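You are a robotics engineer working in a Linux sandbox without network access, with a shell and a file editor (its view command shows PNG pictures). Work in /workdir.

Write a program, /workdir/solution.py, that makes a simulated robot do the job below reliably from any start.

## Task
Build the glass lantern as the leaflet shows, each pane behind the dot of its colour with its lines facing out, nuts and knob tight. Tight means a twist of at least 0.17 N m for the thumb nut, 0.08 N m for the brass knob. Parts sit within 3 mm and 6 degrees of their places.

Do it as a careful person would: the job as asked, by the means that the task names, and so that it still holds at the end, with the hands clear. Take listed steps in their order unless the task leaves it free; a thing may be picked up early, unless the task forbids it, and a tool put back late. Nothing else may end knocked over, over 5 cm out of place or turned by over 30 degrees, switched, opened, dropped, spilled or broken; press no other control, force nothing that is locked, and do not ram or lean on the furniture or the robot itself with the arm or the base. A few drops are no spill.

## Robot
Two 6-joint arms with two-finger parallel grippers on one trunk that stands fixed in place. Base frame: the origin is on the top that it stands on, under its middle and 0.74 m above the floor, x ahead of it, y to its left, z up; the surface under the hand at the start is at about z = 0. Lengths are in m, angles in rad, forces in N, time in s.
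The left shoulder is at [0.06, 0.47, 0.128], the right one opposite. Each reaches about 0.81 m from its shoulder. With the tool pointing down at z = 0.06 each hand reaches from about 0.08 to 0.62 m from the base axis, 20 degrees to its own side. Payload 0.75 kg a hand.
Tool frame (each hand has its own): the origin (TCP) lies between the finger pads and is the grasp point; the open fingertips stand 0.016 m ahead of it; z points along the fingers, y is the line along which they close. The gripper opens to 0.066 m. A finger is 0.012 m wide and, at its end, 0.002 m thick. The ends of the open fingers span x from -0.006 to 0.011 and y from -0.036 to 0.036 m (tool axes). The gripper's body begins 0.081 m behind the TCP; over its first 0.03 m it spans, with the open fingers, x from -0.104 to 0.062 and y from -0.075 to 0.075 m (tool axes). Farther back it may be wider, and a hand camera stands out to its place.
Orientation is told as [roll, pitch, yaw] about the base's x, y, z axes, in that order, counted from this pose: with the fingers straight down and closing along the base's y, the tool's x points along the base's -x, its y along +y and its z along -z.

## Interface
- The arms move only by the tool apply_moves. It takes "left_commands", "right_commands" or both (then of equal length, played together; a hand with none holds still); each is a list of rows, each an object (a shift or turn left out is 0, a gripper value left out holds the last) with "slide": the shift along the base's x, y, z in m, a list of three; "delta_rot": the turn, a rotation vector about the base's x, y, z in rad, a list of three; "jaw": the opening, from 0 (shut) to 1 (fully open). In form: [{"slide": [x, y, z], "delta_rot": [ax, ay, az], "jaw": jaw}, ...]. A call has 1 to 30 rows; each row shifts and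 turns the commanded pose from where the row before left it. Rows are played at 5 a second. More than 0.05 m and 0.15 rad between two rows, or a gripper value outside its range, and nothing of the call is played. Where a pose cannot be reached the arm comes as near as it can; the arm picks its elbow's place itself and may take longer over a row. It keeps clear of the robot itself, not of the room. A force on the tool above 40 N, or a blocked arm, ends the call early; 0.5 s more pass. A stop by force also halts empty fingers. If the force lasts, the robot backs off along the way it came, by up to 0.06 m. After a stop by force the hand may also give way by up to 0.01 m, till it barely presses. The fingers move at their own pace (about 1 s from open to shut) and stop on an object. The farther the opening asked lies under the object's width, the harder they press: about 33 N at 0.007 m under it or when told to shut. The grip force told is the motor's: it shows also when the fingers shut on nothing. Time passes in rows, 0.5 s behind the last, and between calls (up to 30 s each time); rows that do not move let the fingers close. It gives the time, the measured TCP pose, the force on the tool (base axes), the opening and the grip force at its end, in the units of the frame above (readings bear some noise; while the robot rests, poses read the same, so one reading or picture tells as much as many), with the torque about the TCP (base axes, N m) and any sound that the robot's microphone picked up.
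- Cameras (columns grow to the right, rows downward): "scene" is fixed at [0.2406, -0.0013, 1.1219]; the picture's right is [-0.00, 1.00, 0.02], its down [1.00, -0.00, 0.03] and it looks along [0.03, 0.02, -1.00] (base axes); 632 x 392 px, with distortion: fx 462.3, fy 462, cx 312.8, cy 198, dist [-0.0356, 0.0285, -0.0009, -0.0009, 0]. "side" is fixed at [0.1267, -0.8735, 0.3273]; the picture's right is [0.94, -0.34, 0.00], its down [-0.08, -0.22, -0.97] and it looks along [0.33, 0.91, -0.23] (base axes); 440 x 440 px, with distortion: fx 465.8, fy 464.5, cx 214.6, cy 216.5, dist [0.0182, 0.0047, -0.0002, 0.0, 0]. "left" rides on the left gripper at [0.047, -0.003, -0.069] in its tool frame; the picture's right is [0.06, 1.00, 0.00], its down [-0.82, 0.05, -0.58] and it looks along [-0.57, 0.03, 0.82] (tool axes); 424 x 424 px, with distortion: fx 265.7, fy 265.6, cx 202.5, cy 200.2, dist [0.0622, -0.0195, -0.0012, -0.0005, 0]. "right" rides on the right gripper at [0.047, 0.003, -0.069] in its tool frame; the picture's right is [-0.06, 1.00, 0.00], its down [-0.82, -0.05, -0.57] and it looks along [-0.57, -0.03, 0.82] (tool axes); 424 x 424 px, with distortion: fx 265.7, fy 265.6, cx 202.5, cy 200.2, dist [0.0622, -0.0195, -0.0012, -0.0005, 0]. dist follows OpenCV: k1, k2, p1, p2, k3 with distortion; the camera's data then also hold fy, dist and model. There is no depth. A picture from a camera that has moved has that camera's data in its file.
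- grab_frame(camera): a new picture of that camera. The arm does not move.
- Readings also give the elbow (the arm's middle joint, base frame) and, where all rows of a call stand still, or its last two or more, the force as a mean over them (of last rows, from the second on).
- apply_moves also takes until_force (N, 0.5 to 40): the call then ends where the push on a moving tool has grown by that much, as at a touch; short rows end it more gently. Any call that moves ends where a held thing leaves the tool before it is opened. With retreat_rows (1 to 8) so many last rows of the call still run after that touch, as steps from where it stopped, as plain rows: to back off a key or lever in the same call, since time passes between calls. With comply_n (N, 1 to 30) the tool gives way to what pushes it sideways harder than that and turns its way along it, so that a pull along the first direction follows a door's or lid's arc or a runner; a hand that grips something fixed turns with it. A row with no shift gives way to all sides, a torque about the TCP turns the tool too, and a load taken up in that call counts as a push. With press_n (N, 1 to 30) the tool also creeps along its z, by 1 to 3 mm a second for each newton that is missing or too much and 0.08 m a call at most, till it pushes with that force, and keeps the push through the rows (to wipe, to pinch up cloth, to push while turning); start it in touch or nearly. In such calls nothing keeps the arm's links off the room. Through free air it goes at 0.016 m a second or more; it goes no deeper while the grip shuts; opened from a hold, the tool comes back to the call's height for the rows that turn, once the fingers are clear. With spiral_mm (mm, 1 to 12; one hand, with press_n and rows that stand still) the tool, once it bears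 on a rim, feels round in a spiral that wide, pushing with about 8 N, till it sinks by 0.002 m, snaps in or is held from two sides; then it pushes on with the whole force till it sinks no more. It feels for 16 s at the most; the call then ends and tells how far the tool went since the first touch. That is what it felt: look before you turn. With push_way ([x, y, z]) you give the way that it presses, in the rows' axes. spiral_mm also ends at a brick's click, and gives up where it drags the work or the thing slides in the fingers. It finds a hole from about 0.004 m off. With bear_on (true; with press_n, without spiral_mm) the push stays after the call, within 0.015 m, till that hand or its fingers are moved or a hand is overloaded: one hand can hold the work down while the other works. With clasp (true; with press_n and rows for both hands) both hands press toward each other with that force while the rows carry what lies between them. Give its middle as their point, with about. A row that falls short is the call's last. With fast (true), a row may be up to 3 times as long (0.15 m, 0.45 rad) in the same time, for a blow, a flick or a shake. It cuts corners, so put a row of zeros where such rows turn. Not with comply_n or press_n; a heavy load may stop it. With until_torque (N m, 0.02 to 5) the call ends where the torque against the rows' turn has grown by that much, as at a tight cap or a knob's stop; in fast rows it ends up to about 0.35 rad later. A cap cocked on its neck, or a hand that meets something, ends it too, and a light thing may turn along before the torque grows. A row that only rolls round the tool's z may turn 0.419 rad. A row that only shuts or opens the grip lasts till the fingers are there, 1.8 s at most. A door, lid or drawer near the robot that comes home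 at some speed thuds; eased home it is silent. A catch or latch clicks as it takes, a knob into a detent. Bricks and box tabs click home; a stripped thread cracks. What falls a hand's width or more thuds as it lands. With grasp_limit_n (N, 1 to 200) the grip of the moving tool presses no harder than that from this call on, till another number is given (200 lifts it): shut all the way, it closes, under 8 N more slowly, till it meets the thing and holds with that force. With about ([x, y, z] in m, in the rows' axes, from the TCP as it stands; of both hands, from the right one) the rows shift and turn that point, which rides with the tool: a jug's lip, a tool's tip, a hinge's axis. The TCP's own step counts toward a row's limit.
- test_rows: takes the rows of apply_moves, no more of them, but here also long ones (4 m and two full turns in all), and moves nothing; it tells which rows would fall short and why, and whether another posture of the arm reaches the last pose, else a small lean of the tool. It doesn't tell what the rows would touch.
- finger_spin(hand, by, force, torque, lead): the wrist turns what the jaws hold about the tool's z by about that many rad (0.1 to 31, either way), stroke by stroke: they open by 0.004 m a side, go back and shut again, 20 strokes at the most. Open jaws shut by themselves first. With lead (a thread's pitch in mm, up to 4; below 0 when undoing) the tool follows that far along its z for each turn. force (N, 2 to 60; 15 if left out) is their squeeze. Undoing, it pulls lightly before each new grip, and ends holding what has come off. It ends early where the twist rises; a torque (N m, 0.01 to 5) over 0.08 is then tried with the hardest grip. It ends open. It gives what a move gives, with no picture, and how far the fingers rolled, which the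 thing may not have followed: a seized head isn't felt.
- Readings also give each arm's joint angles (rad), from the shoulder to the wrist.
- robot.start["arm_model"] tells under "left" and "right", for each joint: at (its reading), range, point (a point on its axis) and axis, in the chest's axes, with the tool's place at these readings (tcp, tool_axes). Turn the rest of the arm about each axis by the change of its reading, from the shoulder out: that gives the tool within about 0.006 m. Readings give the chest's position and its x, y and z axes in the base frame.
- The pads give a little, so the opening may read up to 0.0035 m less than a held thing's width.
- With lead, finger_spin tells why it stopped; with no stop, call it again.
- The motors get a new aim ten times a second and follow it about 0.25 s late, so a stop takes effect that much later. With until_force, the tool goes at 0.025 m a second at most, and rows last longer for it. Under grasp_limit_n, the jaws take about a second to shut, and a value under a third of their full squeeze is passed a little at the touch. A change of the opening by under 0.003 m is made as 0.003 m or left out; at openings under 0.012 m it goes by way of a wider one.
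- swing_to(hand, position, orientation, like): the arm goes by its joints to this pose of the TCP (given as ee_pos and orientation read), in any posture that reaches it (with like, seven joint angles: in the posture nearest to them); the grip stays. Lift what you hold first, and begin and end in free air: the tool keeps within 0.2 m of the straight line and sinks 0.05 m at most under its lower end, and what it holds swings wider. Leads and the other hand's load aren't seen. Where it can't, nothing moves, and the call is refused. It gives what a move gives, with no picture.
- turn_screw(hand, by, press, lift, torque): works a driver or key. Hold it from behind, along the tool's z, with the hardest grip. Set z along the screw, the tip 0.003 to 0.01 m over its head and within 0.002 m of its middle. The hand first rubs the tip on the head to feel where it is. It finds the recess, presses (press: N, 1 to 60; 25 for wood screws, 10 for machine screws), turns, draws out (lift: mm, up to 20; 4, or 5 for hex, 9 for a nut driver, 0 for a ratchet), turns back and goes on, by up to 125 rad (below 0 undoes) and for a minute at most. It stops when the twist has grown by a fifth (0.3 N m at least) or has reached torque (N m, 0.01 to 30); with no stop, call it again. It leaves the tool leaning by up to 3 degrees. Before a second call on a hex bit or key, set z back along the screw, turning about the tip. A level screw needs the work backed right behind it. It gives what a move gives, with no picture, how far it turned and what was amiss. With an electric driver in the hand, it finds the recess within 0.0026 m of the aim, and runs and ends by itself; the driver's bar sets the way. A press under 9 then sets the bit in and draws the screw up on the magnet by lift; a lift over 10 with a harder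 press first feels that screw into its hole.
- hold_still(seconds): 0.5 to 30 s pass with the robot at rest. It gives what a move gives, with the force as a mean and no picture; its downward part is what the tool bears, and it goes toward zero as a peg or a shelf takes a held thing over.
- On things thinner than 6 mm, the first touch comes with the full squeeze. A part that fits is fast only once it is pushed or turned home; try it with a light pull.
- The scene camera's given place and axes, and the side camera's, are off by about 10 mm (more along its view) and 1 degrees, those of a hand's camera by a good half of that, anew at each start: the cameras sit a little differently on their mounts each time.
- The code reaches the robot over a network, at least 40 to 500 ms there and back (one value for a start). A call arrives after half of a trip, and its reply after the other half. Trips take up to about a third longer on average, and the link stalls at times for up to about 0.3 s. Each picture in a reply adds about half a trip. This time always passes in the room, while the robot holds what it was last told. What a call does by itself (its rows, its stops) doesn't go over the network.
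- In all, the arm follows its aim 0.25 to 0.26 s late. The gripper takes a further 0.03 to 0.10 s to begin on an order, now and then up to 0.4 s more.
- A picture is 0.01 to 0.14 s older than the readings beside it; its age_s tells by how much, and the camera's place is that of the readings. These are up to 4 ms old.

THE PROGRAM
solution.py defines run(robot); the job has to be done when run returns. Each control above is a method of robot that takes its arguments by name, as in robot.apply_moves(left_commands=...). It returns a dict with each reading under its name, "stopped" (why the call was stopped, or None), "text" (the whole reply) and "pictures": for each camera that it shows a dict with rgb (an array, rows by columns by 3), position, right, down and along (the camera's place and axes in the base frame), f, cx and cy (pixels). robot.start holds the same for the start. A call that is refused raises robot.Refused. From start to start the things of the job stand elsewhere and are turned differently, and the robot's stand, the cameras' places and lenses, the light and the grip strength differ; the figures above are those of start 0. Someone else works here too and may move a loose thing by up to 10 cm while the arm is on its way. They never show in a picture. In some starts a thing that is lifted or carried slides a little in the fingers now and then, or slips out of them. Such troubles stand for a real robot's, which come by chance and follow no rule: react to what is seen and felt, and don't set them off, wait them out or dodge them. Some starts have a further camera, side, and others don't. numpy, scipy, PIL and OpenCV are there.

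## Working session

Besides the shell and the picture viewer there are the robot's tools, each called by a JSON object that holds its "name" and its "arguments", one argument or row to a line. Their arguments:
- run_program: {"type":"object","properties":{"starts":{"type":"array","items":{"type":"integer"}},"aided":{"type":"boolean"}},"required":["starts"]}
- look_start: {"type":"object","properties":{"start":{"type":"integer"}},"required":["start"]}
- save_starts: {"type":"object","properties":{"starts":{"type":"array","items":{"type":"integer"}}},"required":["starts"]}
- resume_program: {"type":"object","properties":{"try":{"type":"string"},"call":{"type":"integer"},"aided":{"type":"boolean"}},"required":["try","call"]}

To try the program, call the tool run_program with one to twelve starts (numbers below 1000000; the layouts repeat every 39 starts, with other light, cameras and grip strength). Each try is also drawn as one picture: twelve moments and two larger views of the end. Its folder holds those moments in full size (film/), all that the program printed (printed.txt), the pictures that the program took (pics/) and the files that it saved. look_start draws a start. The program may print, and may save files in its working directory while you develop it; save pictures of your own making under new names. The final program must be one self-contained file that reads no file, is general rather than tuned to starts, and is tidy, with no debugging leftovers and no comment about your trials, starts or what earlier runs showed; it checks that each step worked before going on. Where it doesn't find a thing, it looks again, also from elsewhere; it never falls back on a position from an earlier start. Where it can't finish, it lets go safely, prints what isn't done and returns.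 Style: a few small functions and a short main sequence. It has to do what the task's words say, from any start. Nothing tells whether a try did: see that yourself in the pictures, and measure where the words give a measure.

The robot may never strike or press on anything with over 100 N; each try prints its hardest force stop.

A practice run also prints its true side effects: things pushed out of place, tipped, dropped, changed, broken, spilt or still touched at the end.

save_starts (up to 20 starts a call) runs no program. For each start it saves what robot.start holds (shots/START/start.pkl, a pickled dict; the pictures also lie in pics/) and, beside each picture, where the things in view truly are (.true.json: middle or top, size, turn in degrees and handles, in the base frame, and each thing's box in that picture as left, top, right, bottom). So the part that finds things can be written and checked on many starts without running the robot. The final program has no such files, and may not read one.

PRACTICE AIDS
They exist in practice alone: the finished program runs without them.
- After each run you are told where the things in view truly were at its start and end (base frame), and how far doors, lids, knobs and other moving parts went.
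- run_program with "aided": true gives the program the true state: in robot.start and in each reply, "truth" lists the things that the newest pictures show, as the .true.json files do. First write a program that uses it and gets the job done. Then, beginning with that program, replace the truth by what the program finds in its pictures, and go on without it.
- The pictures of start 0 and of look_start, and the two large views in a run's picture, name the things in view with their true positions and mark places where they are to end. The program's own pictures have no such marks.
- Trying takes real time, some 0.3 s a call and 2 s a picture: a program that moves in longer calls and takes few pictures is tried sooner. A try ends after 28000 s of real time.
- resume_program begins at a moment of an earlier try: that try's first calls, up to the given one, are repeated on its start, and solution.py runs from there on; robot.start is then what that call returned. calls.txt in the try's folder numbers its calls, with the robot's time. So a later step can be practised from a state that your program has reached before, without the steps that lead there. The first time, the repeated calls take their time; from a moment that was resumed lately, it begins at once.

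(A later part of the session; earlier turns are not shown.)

View /workdir/runs/035_start127/film.png

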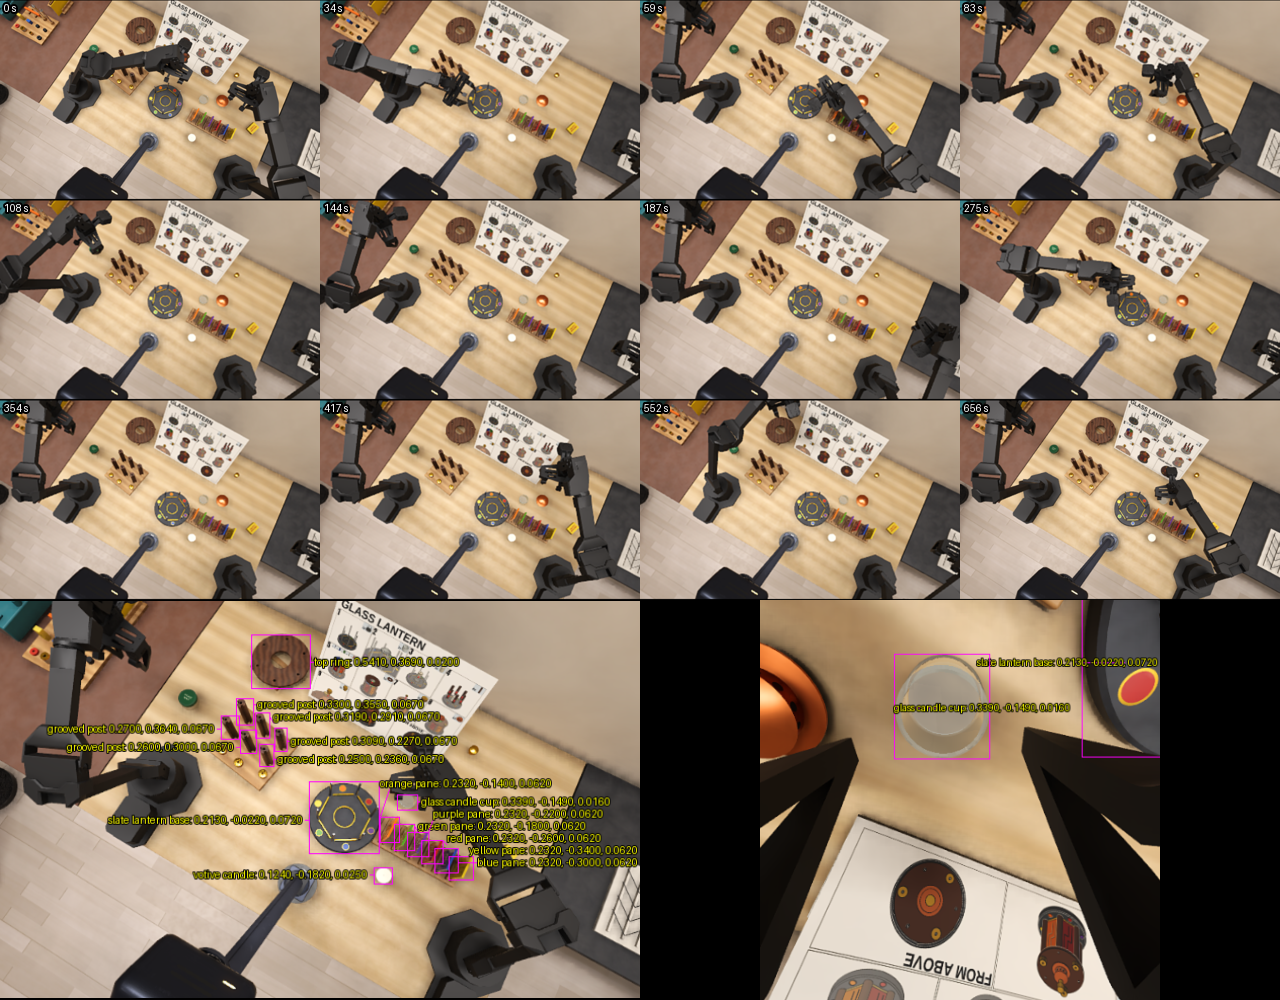

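```bash
cd /workdir; cat src/a_geometry.py src/b_arm.py src/c_vision.py
```

```text
"""Builds the glass lantern with two arms, guided by 3-D outline models fitted to the pictures.

Poses are 4 x 4 matrices in the base frame. A part's own origin is the middle of its underside.
"""
import collections
import copy
import functools
import itertools

import cv2
import numpy as np
from numpy.linalg import inv, norm
from scipy import ndimage
from scipy.optimize import least_squares, linear_sum_assignment
from scipy.spatial import ConvexHull
from scipy.spatial.transform import Rotation

X, Y, Z = np.eye(3)
DOWN = np.diag([-1.0, 1.0, -1.0])
SIXTH = np.pi / 3


class Trouble(Exception):
    """A step did not work out."""


# ---------------------------------------------------------------- geometry

def rot(vector):
    return cv2.Rodrigues(np.array(vector, float))[0]


def pose(position=(0, 0, 0), axes=np.eye(3)):
    T = np.eye(4)
    T[:3, :3], T[:3, 3] = axes, position
    return T


def motion(six):
    return pose(six[:3], rot(six[3:]))


def six_of(T):
    return np.r_[T[:3, 3], Rotation.from_matrix(T[:3, :3]).as_rotvec()]


def upright(position, yaw=0.0):
    return pose(position, rot(Z * yaw))


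def lifted(T, height):
    return pose(Z * height) @ T


def turned_about(T, pivot, vector):
    return pose(pivot, rot(vector)) @ pose(-pivot) @ T


def carry(T, points):
    return points @ T[:3, :3].T + T[:3, 3]


def heading(angle):
    return np.stack([np.cos(angle), np.sin(angle), np.zeros_like(angle)], -1)


def bearing(vector):
    return np.arctan2(vector[1], vector[0])


def wrap(angle, period=2 * np.pi):
    return (angle + period / 2) % period - period / 2


def apart(A, B):
    """Level distance between the origins of two poses."""
    return norm(A[:2, 3] - B[:2, 3])


def tool_axes(azimuth, lean=np.zeros(3)):
    """Fingers down and the camera facing the azimuth, then tipped by the level rotation vector lean."""
    return rot(lean) @ rot(Z * azimuth) @ DOWN


def tipping(towards, angle):
    """The lean that points the fingers by an angle towards an azimuth."""
    return angle * heading(towards - np.pi / 2)


def lean_of(T):
    axis = np.cross(-Z, T[:3, 2])
    return axis * np.arctan2(norm(axis), -T[2, 2]) / max(norm(axis), 1e-12)


class Solid:
    """A convex body, kept as its bounding planes and as points along its edges."""

    def __init__(self, corners):
        corners = np.array(corners, float)
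        hull = ConvexHull(corners)
        self.planes = hull.equations[np.unique(hull.equations.round(6), axis=0, return_index=True)[1]]
        touches = np.abs(corners @ self.planes[:, :3].T + self.planes[:, 3]) < 1e-6
        points = np.vstack([np.linspace(corners[i], corners[j], 2 + int(norm(corners[i] - corners[j]) / 0.01))
                            for i, j in itertools.combinations(hull.vertices, 2)
                            if (touches[i] & touches[j]).sum() > 1])
        self.points = points[np.unique((points / 0.006).round(), axis=0, return_index=True)[1]]
        self.middle = corners.mean(0)
        self.radius = norm(corners - self.middle, axis=1).max()

    def at(self, T):
        moved = copy.copy(self)
        moved.planes, moved.points, moved.middle = self.planes @ inv(T), carry(T, self.points), carry(T, self.middle)
        return moved

    def distance(self, points):
        return (points @ self.planes[:, :3].T + self.planes[:, 3]).max(-1)

    def hides(self, points, eye, margin):
        """Which of the points lie behind the body, grown by the margin, as seen from the eye."""
        outside = points @ self.planes[:, :3].T + self.planes[:, 3] - margin
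        rate = (eye - points) @ self.planes[:, :3].T
        crossing = -outside / np.where(rate == 0, 1e-12, rate)
        return np.where(rate < 0, crossing, 0).max(1).clip(0) < np.where(rate < 0, 1, crossing).min(1).clip(None, 1)


def box(xs, ys, zs):
    return Solid(list(itertools.product(xs, ys, zs)))


def lathe(profile, at=np.zeros(3), sides=12):
    """A convex body of revolution from (radius, height) pairs."""
    around = heading(np.arange(sides) * 2 * np.pi / sides)
    return Solid(np.vstack([at + r * around + z * Z for r, z in profile]))


def gap(bodies, obstacles, enough=0.03):
    """The least distance between two lists of solids, as far as it is less than enough."""
    for a, b in itertools.product(bodies, obstacles):
        if b.distance(a.middle) - a.radius < enough and a.distance(b.middle) - b.radius < enough:
            enough = min(enough, a.distance(b.points).min(), b.distance(a.points).min())
    return enough


# ---------------------------------------------------------------- the arms

JOINT_LOW = np.array([-3.0, -1.5, 0.2, -2.8, 0.3, -3.02])
JOINT_HIGH = np.array([3.0, 1.36, 2.8, 2.8, 2.12, 3.02])
WRIST_REACH = 0.595
OPEN = 0.066
FINGER = Solid([(x * half, y, z) for half, ys, z in [(0.0065, (0, 0.002), 0.016), (0.03, (0.002, 0.025), -0.048),
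                                                     (0.022, (0.002, 0.028), -0.081)] for x in (-1, 1) for y in ys])
HAND = [box((-0.033, 0.033), (-0.078, 0.078), (-0.112, -0.081)),
        box((-0.045, 0.045), (-0.05, 0.05), (-0.24, -0.112)),
        box((0.03, 0.063), (-0.013, 0.013), (-0.11, -0.066)),
        box((-0.105, -0.03), (-0.025, 0.025), (-0.15, -0.09))]
HAND_POINTS = np.vstack([FINGER.points * [side, side, 1] + side * 0.03 * Y for side in (1, -1)] + [part.points for part in HAND])


def fingers(T, opening):
    return [FINGER.at(T @ pose(side * opening / 2 * Y, np.diag([side, side, 1]))) for side in (1, -1)]


def hand(T, opening):
    return fingers(T, opening) + [solid.at(T) for solid in HAND]


def friction(q):
    """The middle and the half width of the band within which a joint does not follow its command."""
    forearm = np.sin(q[1] + q[2])
    load = np.sin(q[1]) + forearm
    return (np.array([0, 3.8 * forearm - 18 * load, -6.8 * forearm, 0, 0, 0]) / 1000,
            np.array([2.2, 4.3 + 10.5 * load, 8.5, 1.7, 4.5, 2]) / 1000)


def give(q):
    """How far the commands must lie beyond the joints for each newton that the upright tool pushes down with."""
    forearm = np.sin(q[1] + q[2])
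    return np.array([0, np.sin(q[1]) + forearm, forearm, 0, 0, 0]) * 0.0023


def rows_between(A, B):
    slide, turn = B[:3, 3] - A[:3, 3], six_of(B @ inv(A))[3:]
    count = 1 + int(max(norm(slide) / 0.048, norm(turn) / 0.145))
    return [{"slide": list(slide / count), "delta_rot": list(turn / count)} for _ in range(count)]


class Arm:
    """One arm, moved in true poses: its joint offsets and its friction are made up for here."""

    def __init__(self, robot, side):
        self.robot, self.side = robot, side
        model = robot.start["arm_model"][side]
        chain = np.vstack([np.array(model["point"])[[1, 3, 5]], model["tcp"]])
        self.shoulder = chain[0] + robot.start["chest position"]
        self.links = norm(np.diff(chain, axis=0), axis=1)
        self.feet = [lathe([(0.117, 0), (0.117, 0.07), (0.09, 0.095)], self.shoulder * [1, 1, 0], 24),
                     lathe([(0.058, 0), (0.058, 0.075)], sides=24)]
        self.offsets, self.shift = np.zeros(6), np.zeros(3)
        self.sightings = []
        self.held = None
        self.grip = None
        self.read(robot.start)
        self.bracket = inv(self.tcp) @ camera_pose(robot.start["pictures"][side])
        self.mount = self.bracket
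        self.aim = self.resting_aim

    def forward(self, q):
        T = pose(self.shoulder, rot(Z * q[0]) @ rot(Y * q[1])) @ pose(Z * self.links[0], rot(Y * q[2]))
        return T @ pose(Z * self.links[1], rot(Z * q[3]) @ rot(Y * q[4])) @ pose(Z * self.links[2], rot(Z * q[5]))

    def wrist(self, T):
        return T[:3, 3] - self.links[2] * T[:3, 2] - self.shoulder

    def joints(self, T):
        wrist, (upper, fore, _) = self.wrist(T), self.links
        elbow = np.arccos(np.clip((wrist @ wrist - upper ** 2 - fore ** 2) / (2 * upper * fore), -1, 1))
        pitch = np.arctan2(norm(wrist[:2]), wrist[2]) - np.arctan2(fore * np.sin(elbow), upper + fore * np.cos(elbow))
        M = (rot(Z * bearing(wrist)) @ rot(Y * (pitch + elbow))).T @ T[:3, :3]
        return np.array([bearing(wrist), pitch, elbow, np.arctan2(M[1, 2], M[0, 2]),
                         np.arccos(np.clip(M[2, 2], -1, 1)), np.arctan2(M[2, 1], -M[2, 0])])

    def readings_for(self, T):
        return wrap(self.joints(T) - self.offsets)

    def reaches(self, T):
        """Whether the joints allow a pose, and the robot does not take it to be too near the arm's foot or the trunk's."""
        q = self.readings_for(T)
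        for foot in self.feet:
            if foot.distance(T[:3, 3]) < 0.1 and foot.distance(carry(self.forward(q), HAND_POINTS)).min() < 0:
                return False
        return norm(self.wrist(T)) < WRIST_REACH + 0.001 and (JOINT_LOW < q).all() and (q < JOINT_HIGH).all()

    def within_reach(self, T, pivot=None):
        """The pose, tipped about the pivot just as far as the arm's length and the bend of its wrist need."""
        pivot = T[:3, 3] if pivot is None else pivot
        for _ in range(40):
            wrist = self.wrist(T)
            excess = norm(wrist) - WRIST_REACH
            if excess > 1e-4:
                gain = np.cross(wrist / norm(wrist), wrist + self.shoulder - pivot) * [1, 1, 0]
                T = turned_about(T, pivot, gain / norm(gain) * min(0.05, excess / norm(gain)))
                continue
            q = self.joints(T)
            overbent = q[4] - self.offsets[4] - JOINT_HIGH[4]
            if overbent < 0:
                break
            T = turned_about(T, pivot, T[:3, :3] @ rot(-q[5] * Z) @ Y * -min(0.05, overbent + 0.002))
        return T

    def span(self, points):
        """The level distance from the shoulder."""
        return norm((points - self.shoulder)[..., :2], axis=-1)

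    def radial(self, position):
        return bearing(position - self.shoulder)

    @property
    def tcp(self):
        return self.forward(self.q + self.offsets)

    @property
    def resting_aim(self):
        """About where the robot itself sets the joints' commands, at the start and after a stop."""
        return self.q + 1.2 * friction(self.q)[0]

    def read(self, reply):
        axes = Rotation.from_euler("xyz", reply[self.side + "_orientation"]).as_matrix() @ DOWN
        self.reading = pose(reply[self.side + "_ee_pos"], axes)
        self.q = self.joints(pose(self.shift) @ self.reading)
        self.opening = reply[self.side + "_gripper_width"]
        self.reply = reply
        self.carry_along()

    def carry_along(self):
        if self.held:
            self.held.pose = self.tcp @ self.grip

    def attitude(self, T):
        """A pose as position, lean and an azimuth that counts whole turns the way the wrist joint does."""
        lean, q = lean_of(T), self.readings_for(T)
        azimuth = bearing((rot(-lean) @ T[:3, :3] @ DOWN)[:, 0])
        return np.r_[T[:3, 3], lean, q[0] - q[5] + wrap(azimuth - q[0] + q[5])]

    def line(self, A, B, stride=0.035):
        """Evenly spaced poses from A (left out) to B."""
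        a, b = self.attitude(A), self.attitude(B)
        count = 1 + int(max(norm((b - a)[:3]) / stride, norm((b - a)[3:]) / 0.12))
        return [self.within_reach(pose(s[:3], tool_axes(s[6], s[3:6]))) for s in np.linspace(a, b, count + 1)[1:]]

    def command(self, rows, **options):
        self.read(self.robot.apply_moves(**{self.side + "_commands": rows}, **options))
        if self.reply["stopped"] or "out of reach" in self.reply["text"]:
            self.aim = self.resting_aim
            return False
        return True

    def play(self, aims, opening=None, pause=1, **options):
        """Takes the joints' commands through the aims; tells whether nothing stopped it."""
        rows = []
        for aim in aims:
            rows += rows_between(self.forward(self.aim), self.forward(aim))
            self.aim = aim
        rows += [{"slide": [0, 0, 0]} for _ in range(pause)]
        if opening is not None:
            rows[0]["jaw"] = opening / OPEN
        return all(self.command(rows[first:first + 30], **options) for first in range(0, len(rows), 30))

    def follow(self, path, opening=None, learn=0.3):
        """Moves through the poses, and learns this share of what the arm is left off the last one."""
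        aims, q = [], self.q
        for T in path:
            goal = self.readings_for(T)
            sag, band = friction(goal)
            aims.append(goal + sag + np.clip(20 * (goal - q), -band, band))
            q = (q + goal) / 2
        if not self.play(aims, opening):
            raise Trouble(self.reply["stopped"] or "the %s arm does not get there" % self.side)
        self.aim = self.aim - learn * (goal - self.q)

    def go(self, *goals, stride=0.035, **options):
        """Moves in straight lines through the goals, easing into the last."""
        path = [self.tcp]
        for goal in goals:
            path += self.line(path[-1], goal, stride)
        a, b = self.attitude(path[-2]), self.attitude(path[-1])
        if norm(a - b) > 0.008:
            path[-1:-1] = [pose(s[:3], tool_axes(s[6], s[3:6])) for s in (b + 0.4 * (a - b), b + 0.1 * (a - b))]
        self.follow(path[1:], **options)

    def alight(self, T):
        """Comes down on a pose from above, the last of the way by what the readings show to be left."""
        self.go(*[self.within_reach(lifted(T, height)) for height in (0.01, 0.0025)], stride=0.01)
        for _ in range(5):
            if (self.tcp - T)[2, 3] < 0.0009 or not self.play([self.aim + 0.8 * (self.readings_for(T) - self.q)]):
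                break

    def relax(self):
        """Takes back any push, by commanding the pose that the arm is in."""
        self.play([self.q + friction(self.q)[0]])

    def jaws(self, opening, force=None):
        limit = {} if force is None else {"grasp_limit_n": force}
        self.command([{"jaw": opening / OPEN}], **limit)


# ---------------------------------------------------------------- pictures

def camera_pose(picture):
    axes = np.array([picture["right"], picture["down"], picture["along"]]).T
    return pose(picture["position"], Rotation.from_matrix(axes).as_matrix())


def sample(image, uv):
    uv = uv.astype(np.float32)
    return cv2.remap(image, uv[..., 0], uv[..., 1], cv2.INTER_CUBIC, borderMode=cv2.BORDER_REPLICATE)


def grain_of(image, faint):
    """How clearly an edge runs through each pixel, as a vector at twice the angle of its normal."""
    smooth = np.log(cv2.GaussianBlur(image.clip(0), (0, 0), 0.7) + 40)
    gx, gy = (cv2.Sobel(smooth, cv2.CV_32F, *order) for order in ((1, 0), (0, 1)))
    xx, yy, xy = (cv2.transform(a * b, np.ones((1, 3))) for a, b in ((gx, gx), (gy, gy), (gx, gy)))
    return np.dstack([xx - yy, 2 * xy]) / (xx + yy + faint)[..., None]


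def tint_of(rgb):
    """Red over green, green over blue, and brightness, as logarithms."""
    return np.log(rgb.clip(0) + 12) @ np.array([[1, 0, 0], [-1, 1, 1], [0, -1, 0]], np.float32)


class View:
    """A picture with its lens, its camera's pose and, in the camera's frame, the fingers that hide some of it."""

    def __init__(self, picture):
        self.image = picture["rgb"].astype(np.float32)
        self.focal = np.array([picture["f"], picture.get("fy", picture["f"])])
        self.centre = np.array([picture["cx"], picture["cy"]])
        self.distortion = np.array(picture.get("dist", np.zeros(5)), float)
        self.pose = camera_pose(picture)
        self.blinds = []

    def project(self, points):
        p = carry(inv(self.pose), points)
        x, y = np.moveaxis(p[..., :2] / np.maximum(p[..., 2:], 1e-3), -1, 0).clip(-3, 3)
        k1, k2, p1, p2, k3 = self.distortion
        r = np.minimum(x * x + y * y, 2)
        bulge = 1 + r * (k1 + r * (k2 + r * k3))
        return self.centre + self.focal * np.stack([x * bulge + 2 * p1 * x * y + p2 * (r + 2 * x * x),
                                                    y * bulge + 2 * p2 * x * y + p1 * (r + 2 * y * y)], -1)

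    def rays(self, uv):
        flat = cv2.undistortPoints(((uv - self.centre) / self.focal).reshape(-1, 1, 2), np.eye(3), self.distortion)
        return np.c_[flat.reshape(-1, 2), np.ones(len(flat))] @ self.pose[:3, :3].T

    def grain(self):
        return cv2.GaussianBlur(grain_of(self.image, 0.1), (0, 0), 1.2)

    def unhidden(self):
        """A mask of the pixels that the blinds leave free."""
        height, width = self.image.shape[:2]
        uv = np.stack(np.meshgrid(np.arange(2.0, width, 4), np.arange(2.0, height, 4)), -1)
        free = self.shows(self.pose[:3, 3] + self.rays(uv)).reshape(uv.shape[:2]).astype(np.float32)
        return cv2.resize(cv2.erode(free, np.ones((3, 3))), (width, height))

    def frames(self, uv):
        return ((uv > 3) & (uv < np.array(self.image.shape[1::-1]) - 4)).all(-1)

    def shows(self, points, others=()):
        seen, local = self.frames(self.project(points)), carry(inv(self.pose), points)
        for solid in self.blinds:
            seen[seen] = ~solid.hides(local[seen], 0 * Z, 0.0015)
        for solid in others:
            seen[seen] = ~solid.hides(points[seen], self.pose[:3, 3], 0.0005)
        return seen


# An outline is an array with a row for each point on an edge: the point, the edge's direction, a direction
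# across it, and whether the picture gets brighter (1) or darker (-1) that way, or may do either (0).

def circle(radius, height, count, change=0, at=np.zeros(3)):
    angles = (np.arange(count) + 0.5) * 2 * np.pi / count
    out = heading(angles)
    return np.c_[at + radius * out + height * Z, heading(angles + np.pi / 2), out, np.full(count, change)]


def segment(a, b, across, count, change=0):
    a, b = np.array(a, float), np.array(b, float)
    share = (np.arange(count)[:, None] + 0.5) / count
    return np.c_[a + share * (b - a), np.tile(np.r_[(b - a) / norm(b - a), across, change], (count, 1))]


def flanks(profile, eye, count, change=0, at=np.zeros(3)):
    """The silhouette of a body of revolution."""
    lines, eye = [np.zeros((0, 10))], eye - at
    for (r0, z0), (r1, z1) in zip(profile, profile[1:]):
        cosine = (r0 + (r1 - r0) * (eye[2] - z0) / (z1 - z0 + 1e-9)) / (norm(eye[:2]) + 1e-9)
        for side in (1, -1) if abs(cosine) < 1 else ():
            out = heading(bearing(eye) + side * np.arccos(cosine))
            lines.append(segment(at + r0 * out + z0 * Z, at + r1 * out + z1 * Z, out, count, change))
    return np.vstack(lines)


def outline_in(view, shape, T, others=()):
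    """What a view shows of a shape's outline at a pose: points, pixels, normals and brightness changes."""
    eye = carry(inv(T), view.pose[:3, 3])
    outline = shape.outline(eye)
    for solid in () if shape.clear else shape.solids:
        outline = outline[~solid.hides(outline[:, :3], eye, -0.0002)]
    outline = outline[view.shows(carry(T, outline[:, :3]), others)]
    points = carry(T, outline[:, :3])
    uv = view.project(points)
    along, across = (view.project(points + 1e-4 * outline[:, i:i + 3] @ T[:3, :3].T) - uv for i in (3, 6))
    normal = along[:, ::-1] * [1, -1] / (norm(along, axis=1, keepdims=True) + 1e-12)
    normal *= np.where((normal * across).sum(1) < 0, -1, 1)[:, None]
    spread = norm(along, axis=1) * norm(points - view.pose[:3, 3], axis=1) > 0.12e-4 * view.focal[0]
    return points[spread], uv[spread], normal[spread], outline[spread, 9]


def nearest_edges(view, uv, normal, change, span):
    """For each pixel, how far along its normal the likeliest edge lies, and how clear that edge is."""
    steps = np.arange(-span - 1, span + 1.01, 0.5)
    line = uv[:, None] + steps[:, None] * normal[:, None]
    profile = sum(sample(view.image, line + side * normal[:, None, ::-1] * [1, -1]) for side in (-1, 0, 1)) / 3
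    slope = profile[:, 2:] - profile[:, :-2]
    strength = norm(slope, axis=2) * (change[:, None] * slope.sum(2) >= 0)
    strength *= 100 / (profile[:, 1:-1].max(2).clip(0) + 40)
    before, peak, after, steps = strength[:, :-2], strength[:, 1:-1], strength[:, 2:], steps[2:-2]
    score = np.minimum(peak, 25) * ((peak >= before) & (peak > after)) * np.exp(-(steps / span) ** 2)
    best = np.arange(len(uv)), score.argmax(1)
    bend = np.minimum(before[best] - 2 * peak[best] + after[best], -1e-6)
    clarity = np.clip((peak[best] - 3) / 12, 0, 1) * (score[best] > 0)
    return (steps[best[1]] + 0.25 * (before[best] - after[best]) / bend) * (clarity > 0), clarity


# A body is a list of parts or views that move as one, with the expected error along and about a frame's axes.
Body = collections.namedtuple("Body", "things frame freedom")
FIXED = 1e-5


def edge_terms(view, part, bodies, others, span):
    """For each point seen of a part's outline: how the bodies' motions shift it, and the nearest edge."""
    points, uv, normal, change = outline_in(view, part.shape, part.pose, others)
    if not len(points):
        return np.zeros((0, 6 * len(bodies) + 2))
    pull = np.stack([((view.project(points + 1e-5 * axis) - uv) * normal).sum(1) / 1e-5 for axis in (X, Y, Z)], 1)
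    slopes = [((part in things) - (view in things)) * slope @ frame[:3, :3]
              for things, frame, _ in bodies for slope in (pull, np.cross(points - frame[:3, 3], pull))]
    return np.column_stack(slopes + list(nearest_edges(view, uv, normal, change, span)))


def adjust(views, parts, bodies, spans=(8, 5, 3, 2, 2), others=()):
    """Moves the bodies till the parts' outlines lie on the edges in the views.

    Gives for each part how well each of its points has met an edge, and the information matrix."""
    prior = np.diag(np.concatenate([body.freedom for body in bodies]) ** -2)
    bodies, x = list(bodies), np.zeros(len(prior))
    for span in spans:
        solids = {part: part.solids for part in parts} if len(parts) > 1 else {}
        screens = [[solid for other in solids if other is not part for solid in solids[other]] for part in parts]
        terms = [np.vstack([edge_terms(view, part, bodies, screen + list(others), span) for view in views])
                 for part, screen in zip(parts, screens)]
        rows = np.vstack(terms)
        J, offset, clarity, dx = rows[:, :-2], rows[:, -2], rows[:, -1], 0 * x
        for _ in range(4):
            weight = 2 * clarity / (1 + (3 * (offset - J @ dx) / span) ** 2) ** 2
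            information = J.T @ (J * weight[:, None]) + prior
            dx = np.linalg.solve(information, J.T @ (weight * offset) - prior @ x)
        x += dx
        for index, (body, step) in enumerate(zip(bodies, dx.reshape(-1, 6))):
            bodies[index] = body._replace(frame=body.frame @ motion(step))
            for thing in body.things:
                thing.pose = bodies[index].frame @ inv(body.frame) @ thing.pose
    return [(np.abs(rows[:, -2] - rows[:, :-2] @ dx) < 1) * np.sqrt(rows[:, -1]) for rows in terms], information


def share_of(hits):
    return hits.sum() / max(len(hits), 10)


def fit(views, part, T, freedom, frame=None, spans=(8, 5, 3, 2, 2), others=()):
    """The pose near T that fits a part to the views, the share of its outline found and the information matrix."""
    part = copy.copy(part)
    part.pose = T
    hits, information = adjust(views, [part], [Body([part], T if frame is None else frame, freedom)], spans, others)
    return part.pose, share_of(hits[0]), information


def scan(views, shape, T, reach, others=(), count=4):
    """The shifts of a pose, up to the reach along each axis, that put most of the outline on edges."""
    step = min(3 * norm(view.pose[:3, 3] - carry(T, shape.solids[0].middle)) / view.focal[0] for view in views)
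    axes = [np.linspace(-r, r, 1 + 2 * min(int(r / step + 0.5), 16)) * (r > step / 2) for r in reach]
    shifts = np.stack(np.meshgrid(*axes, indexing="ij"), -1)
    score = np.zeros(shifts.shape[:3])
    for view in views:
        points, _, normal, _ = outline_in(view, shape, T, others)
        for point, (nx, ny) in list(zip(points, normal))[::1 + len(points) // 150]:
            u, v = np.moveaxis(view.project(point + shifts).round().astype(int), -1, 0)
            grain = view.grain[v.clip(0, len(view.grain) - 1), u.clip(0, view.grain.shape[1] - 1)]
            score += grain @ [nx * nx - ny * ny, 2 * nx * ny]
    peaks = score == ndimage.maximum_filter(score, 3)
    return [pose(shift) @ T for shift in shifts[peaks][np.argsort(-score[peaks])[:count]]]
```

```bash
cd /workdir; cat src/f_bench.py src/g_find.py
```

```text
# ---------------------------------------------------------------- the bench

CELL = 0.002
CELLS = np.dstack(np.meshgrid(np.arange(-0.03, 0.82, CELL), np.arange(-0.64, 0.64, CELL), [0.0], indexing="ij"))
LOW_THINGS = Solid([(x, y, z) for x in (-0.1, 0.9) for y in (-0.9, 0.9) for z in (0, 0.05)])


class Bench:
    """The arms, and all that is known to stand on the table."""

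    def __init__(self, robot):
        self.arms = [Arm(robot, "left"), Arm(robot, "right")]
        self.base = Part("base", pose())
        self.parts, self.places, self.dots, self.letdowns = [], [], [], []
        self.stands = [lathe([(0.046, 0), (0.046, 0.05)]), lathe([(0.022, 0), (0.022, 0.6)])]
        self.stands += [lathe([(0.1, 0), (0.1, 0.07), (0.08, 0.1)], arm.shoulder * [1, 1, 0]) for arm in self.arms]
        self.walls = []
        self.clutter = np.ones(CELLS.shape[:2])
        self.surveys = 0
        self.builder, self.watcher, self.workpiece = self.arms[0], None, None
        self.mismatch = pose()

    @property
    def fixtures(self):
        return self.stands + self.walls

    def obstacles(self, *without):
        return self.fixtures + solids_of(part for part in self.parts if part not in without)

    def other(self, arm):
        return self.arms[arm is self.arms[0]]

    def nearer_arm(self, T):
        return min(self.arms, key=lambda arm: arm.span(T[:3, 3]))

    def loose(self, kind):
        return [part for part in self.parts if part.kind == kind and not part.seated]

    def seated(self, kind):
        return [part for part in self.parts if part.kind == kind and part.seated]

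    @property
    def built(self):
        return [part for part in self.parts if part.seated]

    def from_clutter(self, points):
        """How far points on the table are from the holders and from things that are no part of the job."""
        cells = np.moveaxis((points - CELLS[0, 0])[..., :2] / CELL, -1, 0)
        return ndimage.map_coordinates(self.clutter, cells, order=1, mode="nearest")

    def room(self, points, *without):
        """How far points on the table are from anything at all."""
        distances = [solid.distance(points + Z * 0.007) for solid in self.obstacles(*without)]
        return np.min(distances + [self.from_clutter(points)], axis=0)

    def shift_lantern(self, change):
        for part in self.built:
            part.pose = change @ part.pose


def load_of(arm, T, opening):
    """The hand and what it holds, at a pose, with room for that to slide down in the fingers."""
    held = [solid.at(lifted(T @ arm.grip, -slide)) for solid in arm.held.shape.solids for slide in (0, 0.012)] if arm.held else []
    return hand(T, opening) + held


def park_pose(arm):
    return pose(arm.shoulder * [1, 1.17, 0] + [0.19, 0, 0.28], tool_axes(0.0))


def route(bench, arm, goal):
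    """Corners of a way to the goal that rises, crosses over everything and comes down."""
    other, start, ways = bench.other(arm), arm.tcp, []
    obstacles = bench.obstacles(arm.held) + [LOW_THINGS] + hand(other.tcp, other.opening)
    homeward = (park_pose(arm) - (start + goal) / 2)[:3, 3] * [1, 1, 0]
    for detour, height in itertools.product((0 * X, homeward / 4, homeward / 2, 0.1 * X), (0.1, 0.15, 0.19, 0.23, 0.27, 0.31)):
        corners = [arm.within_reach(lifted(T, max(0, height - T[2, 3]))) for T in (start, goal)]
        if detour.any():
            line = arm.line(*corners)
            corners.insert(1, arm.within_reach(pose(detour) @ line[len(line) // 2]))
        path = [T for pair in zip(corners, corners[1:]) for T in arm.line(*pair)]
        room = 0.03
        for T in path:
            room = gap(load_of(arm, T, OPEN), obstacles, room) if arm.reaches(T) else -1
            if room < 0:
                break
        ways.append((room, corners))
        if room > 0.022:
            break
    room, corners = max(ways, key=lambda way: round(way[0] / 0.003))
    if room < 0:
        raise Trouble("no free way for the %s arm" % arm.side)
    return corners + [goal] * int(corners[-1][2, 3] > goal[2, 3] + 0.001)


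def park(bench, arm):
    if apart(arm.tcp, park_pose(arm)) > 0.05:
        arm.go(*route(bench, arm, park_pose(arm)), opening=None if arm.held else OPEN)


def travel(bench, arm, goal, **options):
    bench.watcher = None
    park(bench, bench.other(arm))
    arm.go(*route(bench, arm, goal), **options)


def first_free(bench, arm, poses, others=()):
    """The first of some poses that the open hand can take with room to spare."""
    obstacles = bench.obstacles() + [LOW_THINGS] + list(others)
    for T in poses:
        if arm.reaches(T) and (arm.wrist(T) + arm.shoulder)[0] > 0.03 and gap(hand(T, OPEN), obstacles) > 0.025:
            return T
    raise Trouble("the %s hand has no room to look from" % arm.side)


# ---------------------------------------------------------------- finding things

Look = collections.namedtuple("Look", "count levels top radius tint share")
LOOKS = {
    "base": Look(1, [0], 0.017, BASE_RADIUS, (-0.12, -0.2, -0.8), 0.6),
    "ring": Look(1, [0, 0.016], RING_HEIGHT, RING_RADIUS, (0.15, -0.05, -0.8), 0.4),
    "post": Look(6, [0, 0.014], POST_HEIGHT, 0.012, (0.19, -0.03, -1.15), 0.5),
    "pane": Look(6, [0.012], PANE_HEIGHT, 0.003, None, 0.47),
    "cap": Look(1, [0], 0.0075, 0.034, (0.55, 0.3, -0.6), 0.55),
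    "candle": Look(1, [0], 0.0485, 0.02, (-0.13, -0.19, 0.2), 0.5),
    "cup": Look(1, [0], 0.032, 0.0235, (-0.06, -0.09, -0.14), 0.33),
    "nut": Look(3, [0, 0.014], 0.012, 0.0125, (0.05, 0.4, -0.15), 0.55),
    "knob": Look(1, [0], 0.02, 0.0125, (0.09, 0.45, -0.35), 0.55),
}
BRASS = ("nut", "knob")
SLANTS = {"nut": 0.6, "knob": 0.15}
TOPPLED = {"nut": [np.pi / 2], "knob": [1.17, np.pi / 2]}
HUES = {"red": -0.1, "orange": 0.95, "yellow": 1.55, "green": 2.2, "blue": -2.05, "purple": -1.2}
LEAFLET = (0.19, 0.42, 0.21)


def wood_tint(view):
    """The tint of the table top in a view: that of the brighter half of what it shows at table level."""
    cells = CELLS[20:260:4, 20:-20:4].reshape(-1, 3)
    uv = view.project(cells[view.shows(cells)])
    if len(uv) < 20:
        uv = np.argwhere(view.unhidden[::8, ::8] > 0.9)[:, ::-1] * 8
    tints = tint_of(sample(view.image, uv[None])[0])
    return np.median(tints[tints[:, 2] >= np.median(tints[:, 2])], axis=0)


class Survey:
    """Views from above, laid over each other on level planes: what is at a plane's height comes out sharp."""

    def __init__(self, views):
        self.views, self.layers = views, {}
        for view in views:
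            view.wood = wood_tint(view)

    def from_above(self, height):
        """For each view: its picture on the plane, and how well it sees each cell."""
        cells = cv2.resize(CELLS, None, fx=0.2, fy=0.2, interpolation=cv2.INTER_AREA) + height * Z
        for view in self.views:
            ray = view.pose[:3, 3] - cells
            weight = 0.09 * ray[..., 2] ** 4 / norm(ray, axis=2) ** 6
            maps = cv2.resize(np.dstack([view.project(cells), weight]).astype(np.float32), CELLS.shape[1::-1])
            yield view, sample(view.image, maps), maps[..., 2] * sample(view.unhidden, maps).clip(0, 1)

    def layer(self, height):
        """The mean grain and the mean tint, against the wood's, on a plane."""
        if height not in self.layers:
            total, weights = 0, 0.02
            for view, image, weight in self.from_above(height):
                total = total + np.dstack([grain_of(image, 0.3), tint_of(image) - view.wood]) * weight[..., None]
                weights = weights + weight
            self.layers[height] = np.split(total / weights[..., None], [2], axis=2)
        return self.layers[height]

    def covered(self):
        """The cells where the views agree that something other than the bare table is seen."""
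        odd, weights = 0, 0.002
        for view, image, weight in self.from_above(0.004):
            red, green, bright = np.moveaxis(cv2.GaussianBlur(tint_of(image) - view.wood, (0, 0), 1), -1, 0)
            odd = odd + weight * ((abs(red - 0.25 * green) > 0.06) | (abs(green - 0.1) > 0.27) | (bright < -0.8))
            weights = weights + weight
        return odd > 0.6 * weights

    def nearest(self, point, count):
        """The views that show a point best."""
        views = [view for view in self.views if view.shows(point[None])[0] and norm(view.pose[:3, 3] - point) < 0.65]
        return sorted(views, key=lambda view: norm((view.pose[:3, 3] - point) * [1.5, 1.5, 1]))[:count]

    def tints(self, points):
        """The tints of some neighbouring points in each of the nearest views."""
        views = [view for view in self.nearest(points.mean(0), 9) if view.shows(points).all()][:5]
        return np.array([tint_of(sample(view.image, view.project(points)[None])[0]) - view.wood for view in views]
                        or [0 * points])


def votes(grain, outline, yaws=(0,)):
    """For each cell, how much of a level outline lies on edges when its origin is there, and at which yaw."""
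    size, maps = int(norm(outline[:, :2], axis=1).max() / CELL) + 2, []
    for yaw in yaws:
        kernels = np.zeros((2, 2 * size + 1, 2 * size + 1), np.float32)
        points, normals = (outline[:, i:i + 3] @ rot(Z * yaw).T for i in (0, 6))
        for (x, y, _), (nx, ny, _) in zip((points / CELL).round().astype(int) + size, normals):
            kernels[:, x, y] += np.array([ny * ny - nx * nx, 2 * nx * ny]) / len(outline)
        maps.append(sum(cv2.filter2D(grain[..., i].copy(), -1, kernels[i], borderType=cv2.BORDER_CONSTANT) for i in (0, 1)))
    return np.max(maps, axis=0), np.array(yaws)[np.argmax(maps, axis=0)]


def disc_mean(image, radius):
    disc = cv2.getStructuringElement(cv2.MORPH_ELLIPSE, (2 * int(radius / CELL) + 1,) * 2).astype(np.float32)
    return cv2.filter2D(image, -1, disc / disc.sum())


def peaks(score, count):
    spots = np.argwhere(score == ndimage.maximum_filter(score, 17))
    return [tuple(spot) for spot in spots[np.argsort(-score[tuple(spots.T)])[:count]]]


def proposals(survey, kind, count, more_levels=()):
    """Likely poses of a kind of part, the likeliest first, each with its score."""
    look, found = LOOKS[kind], []
    for level in look.levels + list(more_levels):
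        grain, tint = survey.layer(level + look.top)
        if kind == "pane":
            top = np.vstack([segment(side * Y - 0.028 * X, side * Y + 0.028 * X, Y, 28) for side in (0.003, -0.003)])
            score, yaw = votes(grain, top, np.arange(0, np.pi, np.pi / 30))
            score += 0.4 * norm(disc_mean(tint, 0.002)[..., :2], axis=2).clip(0, 0.7)
        else:
            score, yaw = votes(grain, circle(look.radius, 0, 120))
            score -= norm((disc_mean(tint, 0.8 * look.radius) - look.tint) * [1, 0.7, 0.4], axis=2)
        found += [(score[spot], upright(CELLS[spot] + level * Z, yaw[spot])) for spot in peaks(score, count)]
    return sorted(found, key=lambda pair: -pair[0])[:count]


def has_hole(survey, T, top):
    """Whether the middle of a brass part's top is much darker than the rest of it."""
    spots = np.vstack([circle(r, top, 8)[:, :3] for r in (0.0007, 0.002, 0.0035, 0.007)])
    brightness = survey.tints(carry(T, spots))[..., 2]
    return np.median(np.median(brightness[:, 24:], axis=1) - brightness[:, :24].min(1)) > 0.55


def is_clear(survey, T, top):
    """Whether the wood's own colour shows through a part."""
    red, _, bright = np.median(survey.tints(carry(T, circle(0.014, top, 12)[:, :3])), axis=(0, 1))
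    return -0.2 < red < 0.06 and bright > -0.6


def groove_mark(view, T):
    """How clearly a groove shows in a post's top where its pose has none."""
    corners = np.array([(-0.0107, 0.0035), (-0.006, 0.0035), (-0.006, -0.0035), (-0.0107, -0.0035)])
    corners, steps = np.c_[corners, np.full(4, POST_HEIGHT)], []
    for a, b in zip(corners, corners[1:]):
        wall, across = np.linspace(a, b, 6)[1:-1], 0.0013 * np.cross(b - a, Z) / norm(b - a)
        sides = tint_of(sample(view.image, view.project(carry(T, np.array([wall + across, wall - across]))))).mean(1)
        steps.append(norm(sides[0] - sides[1]))
    return np.sqrt(steps).mean()


def groove_turn(sights):
    """The turn that puts both grooves of a post right, given views with poses that have at least one right."""
    return min((0, 2 * SIXTH, -2 * SIXTH), key=lambda turn: sum(groove_mark(view, T @ upright(0 * Z, turn)) for view, T in sights))


def at_rest(part, T, rise, turn):
    """The freedom of a part that rests at a pose, with so much in height and in yaw, and the frame that it is told in."""
    if not part.lying:
        return [0.003, 0.003, rise, FIXED, FIXED, turn if part.handling.turns else FIXED], pose(T[:3, 3])
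    middle = upright(carry(T, part.handling.height * Z), bearing(T[:3, 2]))
    return [0.003, 0.003, rise, FIXED, 0.05 if part.kind == "knob" else FIXED, turn], middle


def best_fit(views, part, starts):
    """Fits a resting part to the views from each start. Gives the best pose, and each view's own pose and share."""
    T = max((fit(views, part, T, *at_rest(part, T, 0.002, 0.2), (4, 3, 2)) for T in starts), key=lambda x: x[1])[0]
    return T, *zip(*[fit([view], part, T, [0.0015] * 3 + [FIXED] * 3, spans=(3, 2, 2))[:2] for view in views])


def examine(survey, kind, T):
    """Fits a standing part to the nearest views; gives its pose and the share of its outline that they show."""
    views = survey.nearest(carry(T, LOOKS[kind].top * Z), 4)
    yaws = {"post": np.arange(12) * np.pi / 6, "ring": np.arange(20) * SIXTH / 20}.get(kind, [0])
    T, poses, shares = best_fit(views, Part(kind, T), [T @ upright(0 * Z, yaw) for yaw in yaws])
    if kind == "post":
        T = T @ upright(0 * Z, groove_turn(list(zip(views, poses))))
    return T, np.mean(shares) * is_genuine(survey, kind, T, np.mean(shares))


def examine_lying(survey, kind, T):
    """The same for a part that has fallen on its side."""
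    look = LOOKS[kind]
    views = survey.nearest(carry(T, look.top * Z), 4)
    toppled = [pose(0.012 * Z, rot(Y * slant)) @ pose(-0.6 * look.top * Z) for slant in TOPPLED[kind]]
    levels = [ROOF] if T[2, 3] > EAVES else look.levels
    starts = [upright([*T[:2, 3], level], yaw) @ rest for level, yaw, rest in itertools.product(levels, np.arange(16) * np.pi / 8, toppled)]
    starts = [scan(views, SHAPES[kind], start, [0.009, 0.009, 0], count=1)[0] for start in starts]
    T, _, shares = best_fit(views, Part(kind, toppled[0]), starts)
    return T, np.mean(shares)


def is_genuine(survey, kind, T, share):
    """Tells a part whose outline fits by this share from the things that look like it."""
    top = LOOKS[kind].top
    if kind not in BRASS:
        return kind != "cup" or is_clear(survey, T, top)
    if share < LOOKS[kind].share or has_hole(survey, T, top) != (kind == "nut"):
        return False
    return share > 0.8 or all(examine_lying(survey, other, T)[1] < share for other in BRASS)


def find_parts(bench, survey, kind, examine, strictness):
    """Looks for the missing parts of a kind wherever nothing else is known to be; for brass ones also on the top ring."""
    look, found, parts = LOOKS[kind], [], bench.loose(kind)
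    wanted, roof = look.count - len(bench.seated(kind)), [ROOF] * len(bench.seated("ring")) * (kind in BRASS)
    for score, T in proposals(survey, kind, 4 * look.count + 8, roof) if len(parts) < wanted else ():
        middle = carry(T, look.top / 2 * Z)
        vacant = all(solid.distance(middle) > 0.004 for solid in bench.obstacles())
        if score > -0.05 and vacant and (apart(T, bench.base.pose) < BASE_RADIUS) == (T[2, 3] > EAVES):
            T, share = examine(survey, kind, T) if survey.nearest(carry(T, look.top * Z), 1) else (T, 0)
            doubt = 0.25 * sum(apart(T, spot) < 0.015 for spot in bench.letdowns)
            found += [(share + score / 2 - doubt, T)] if share > strictness * look.share else []
    for _, T in sorted(found, key=lambda pair: -pair[0]):
        if len(parts) < wanted and all(apart(T, part.pose) > 0.02 for part in parts):
            parts.append(Part(kind, T))
            bench.parts.append(parts[-1])


def name_colours(tints, names):
    """Gives each of the tints another of the names, by its hue."""
    misfit = [[abs(wrap(bearing(tint) - HUES[name])) ** 2 for name in names] for tint in tints]
    return [names[index] for index in linear_sum_assignment(misfit)[1]]


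def pane_colours(survey, panes, names):
    tops = segment([-0.02, 0, PANE_HEIGHT], [0.02, 0, PANE_HEIGHT], Y, 9)[:, :3]
    return name_colours([np.median(survey.tints(carry(pane.pose, tops)), axis=(0, 1)) for pane in panes], names)


def lines_on(view, T):
    """How clearly thin upright lines show near the top of the face that looks along a pane's y axis."""
    face = np.arange(-0.023, 0.0231, 0.0005)[:, None, None] * X + 0.003 * Y + np.arange(0.076, 0.092, 0.002)[:, None] * Z
    profile = np.log(sample(view.image, view.project(carry(T, face))).clip(0) + 20).mean((1, 2))
    return np.sort(np.abs(profile - ndimage.median_filter(profile, 17, mode="nearest")))[-8:].mean()


def read_dots(survey, base):
    spot = circle(0.003, BASE_TOP, 6)[:, :3]
    tints = [np.median(survey.tints(carry(base.pose, spot + 0.08 * heading(k * SIXTH))), axis=(0, 1)) for k in range(6)]
    return name_colours(tints, COLOURS)


def rod_lengths(survey, base):
    """For each rod, how clearly it goes on above the height of the short ones."""
    scores = np.zeros(6)
    for view, k in itertools.product(survey.views, range(6)):
        stretch = Shape(lambda eye: flanks([(0.003, 0.134), (0.003, 0.141)], eye, 4, at=RODS[k]))
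        _, uv, normal, _ = outline_in(view, stretch, base.pose)
        for (u, v), (nx, ny) in zip(uv.round().astype(int), normal):
            scores[k] += view.grain[v, u] @ [nx * nx - ny * ny, 2 * nx * ny]
    return scores


def landmarks(bench, *without):
    """The parts by whose edges the lantern is told, and the solids of all the others."""
    marks = [part for part in bench.built if part.kind in ("base", "post", "ring", "cap") and part not in without]
    return marks, solids_of(part for part in bench.parts if part not in marks + list(without))


def find_lantern(bench, survey):
    """Finds anew where the base stands with all that is built on it."""
    yaw, trials = bearing(bench.base.pose[:3, 0]), []
    spots = [bench.base.pose] + [T for _, T in proposals(survey, "base", 4)]
    for turn, spot in itertools.product(np.array([0, 1, -1, 2, -2, 3]) * SIXTH / 7, spots):
        bench.shift_lantern(upright(spot[:3, 3], yaw + turn) @ inv(bench.base.pose))
        views, (marks, others) = survey.nearest(carry(spot, 0.05 * Z), 5), landmarks(bench)
        if views:
            body = Body(bench.built, bench.base.pose, [0.01, 0.01, 0.001, FIXED, FIXED, 0.1])
            hits, _ = adjust(views, marks, [body], (8, 5, 3, 3), others)
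            trials.append((share_of(np.concatenate(hits)), bench.base.pose))
            if trials[-1][0] > 0.6:
                break
    bench.shift_lantern(max(trials, key=lambda trial: trial[0])[1] @ inv(bench.base.pose))


def find_wall(survey):
    """The wall behind the table: the last long straight edge across it."""
    edge = np.vstack([segment(0.25 * side * Y, 0.52 * side * Y, X, 100) for side in (1, -1)])
    score, yaw = (values[:, len(CELLS[0]) // 2] for values in votes(survey.layer(0)[0], edge, np.arange(-4, 5) * 0.007))
    row = np.argmax(score * (CELLS[:, 0, 0] > 0.62))
    return box((0, 0.1), (-1, 1), (0, 0.7)).at(upright(CELLS[row, 0, 0] * X, yaw[row]))


def find_leaflet(survey):
    """The leaflet's stand, a tent whose foot is a rectangle of white card."""
    depth, width, height = LEAFLET
    grain, tint = survey.layer(0)
    foot = np.vstack([segment(-width / 2 * Y, width / 2 * Y, X, 200)] + [
        segment(side * Y, side * Y + depth * X, Y, 80) for side in (width / 2, -width / 2)])
    score, yaw = votes(grain, foot, np.arange(-0.3, 0.301, 0.015))
    card = cv2.boxFilter((tint[..., 1] < -0.15) * (tint[..., 2] > -0.6) * 1.0, -1, (int(width / CELL), 40), anchor=(-1, 0))
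    spot = peaks(score + 0.5 * card, 1)[0]
    tent = Solid([(x, y, z) for x, z in ((0, 0), (depth, 0), (0.65 * depth, height)) for y in (-width / 2, width / 2)])
    return tent.at(upright(CELLS[spot], yaw[spot]))


def find_clutter(bench, survey):
    """For each cell, the distance to whatever else covers the table: holders, and things that are no part of the job."""
    mask = survey.covered()
    for solid in bench.fixtures + solids_of(part for part in bench.parts if part.pose[2, 3] < 0.006 + 0.0125 * part.lying):
        mask[mask] = solid.distance(CELLS[mask] + solid.points[:, 2].min() * Z + 0.001 * Z) > 0.01
    return CELL * ndimage.distance_transform_edt(~ndimage.binary_opening(mask, np.ones((7, 7))))


def survey_poses(arm, round_):
    """Where a hand goes to look over its half of the table; each round looks from somewhat other places."""
    inward = -np.sign(arm.shoulder[1])
    fan = np.array([76, 50, 24, -2]) - 9 * (round_ % 2)
    stations = [(0.42, 0.29, 0, a) for a in fan] + [(0.2, 0.29, 0, a) for a in fan[::-1]] + [(0.47, 0.29, 2.5, a) for a in fan]
    stations += [(0.23, 0.22, 2.7, a) for a in fan[::-1]]
    swing = -0.35 * (round_ % 3)
    return [arm.within_reach(pose(arm.shoulder * [1, 1, 0] + radius * heading(inward * np.radians(angle)) + height * Z,
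                                  tool_axes(inward * (np.radians(angle) + turn + swing))))
            for radius, height, turn, angle in stations]


def take_stock(bench):
    """Looks over the whole table, and finds anew every part that is not yet in its place."""
    views = []
    for arm in bench.arms:
        for T in survey_poses(arm, bench.surveys):
            if arm.reaches(T) and gap(hand(T, OPEN), bench.fixtures) > 0.02:
                travel(bench, arm, T, opening=OPEN)
                views.append(snap(arm))
    bench.surveys += 1
    read_table(bench, Survey(views))


def read_table(bench, survey):
    bench.walls = [find_wall(survey), find_leaflet(survey)]
    bench.parts = bench.built
    find_lantern(bench, survey)
    for kind in LOOKS:
        find_parts(bench, survey, kind, examine, 0.8)
    for kind in BRASS:
        find_parts(bench, survey, kind, examine_lying, 1.1)
    if bench.loose("pane"):
        left = [colour for colour in COLOURS if colour not in [pane.colour for pane in bench.seated("pane")]]
        for pane, colour in zip(bench.loose("pane"), pane_colours(survey, bench.loose("pane"), left)):
            pane.colour = colour
    bench.clutter = find_clutter(bench, survey)
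```

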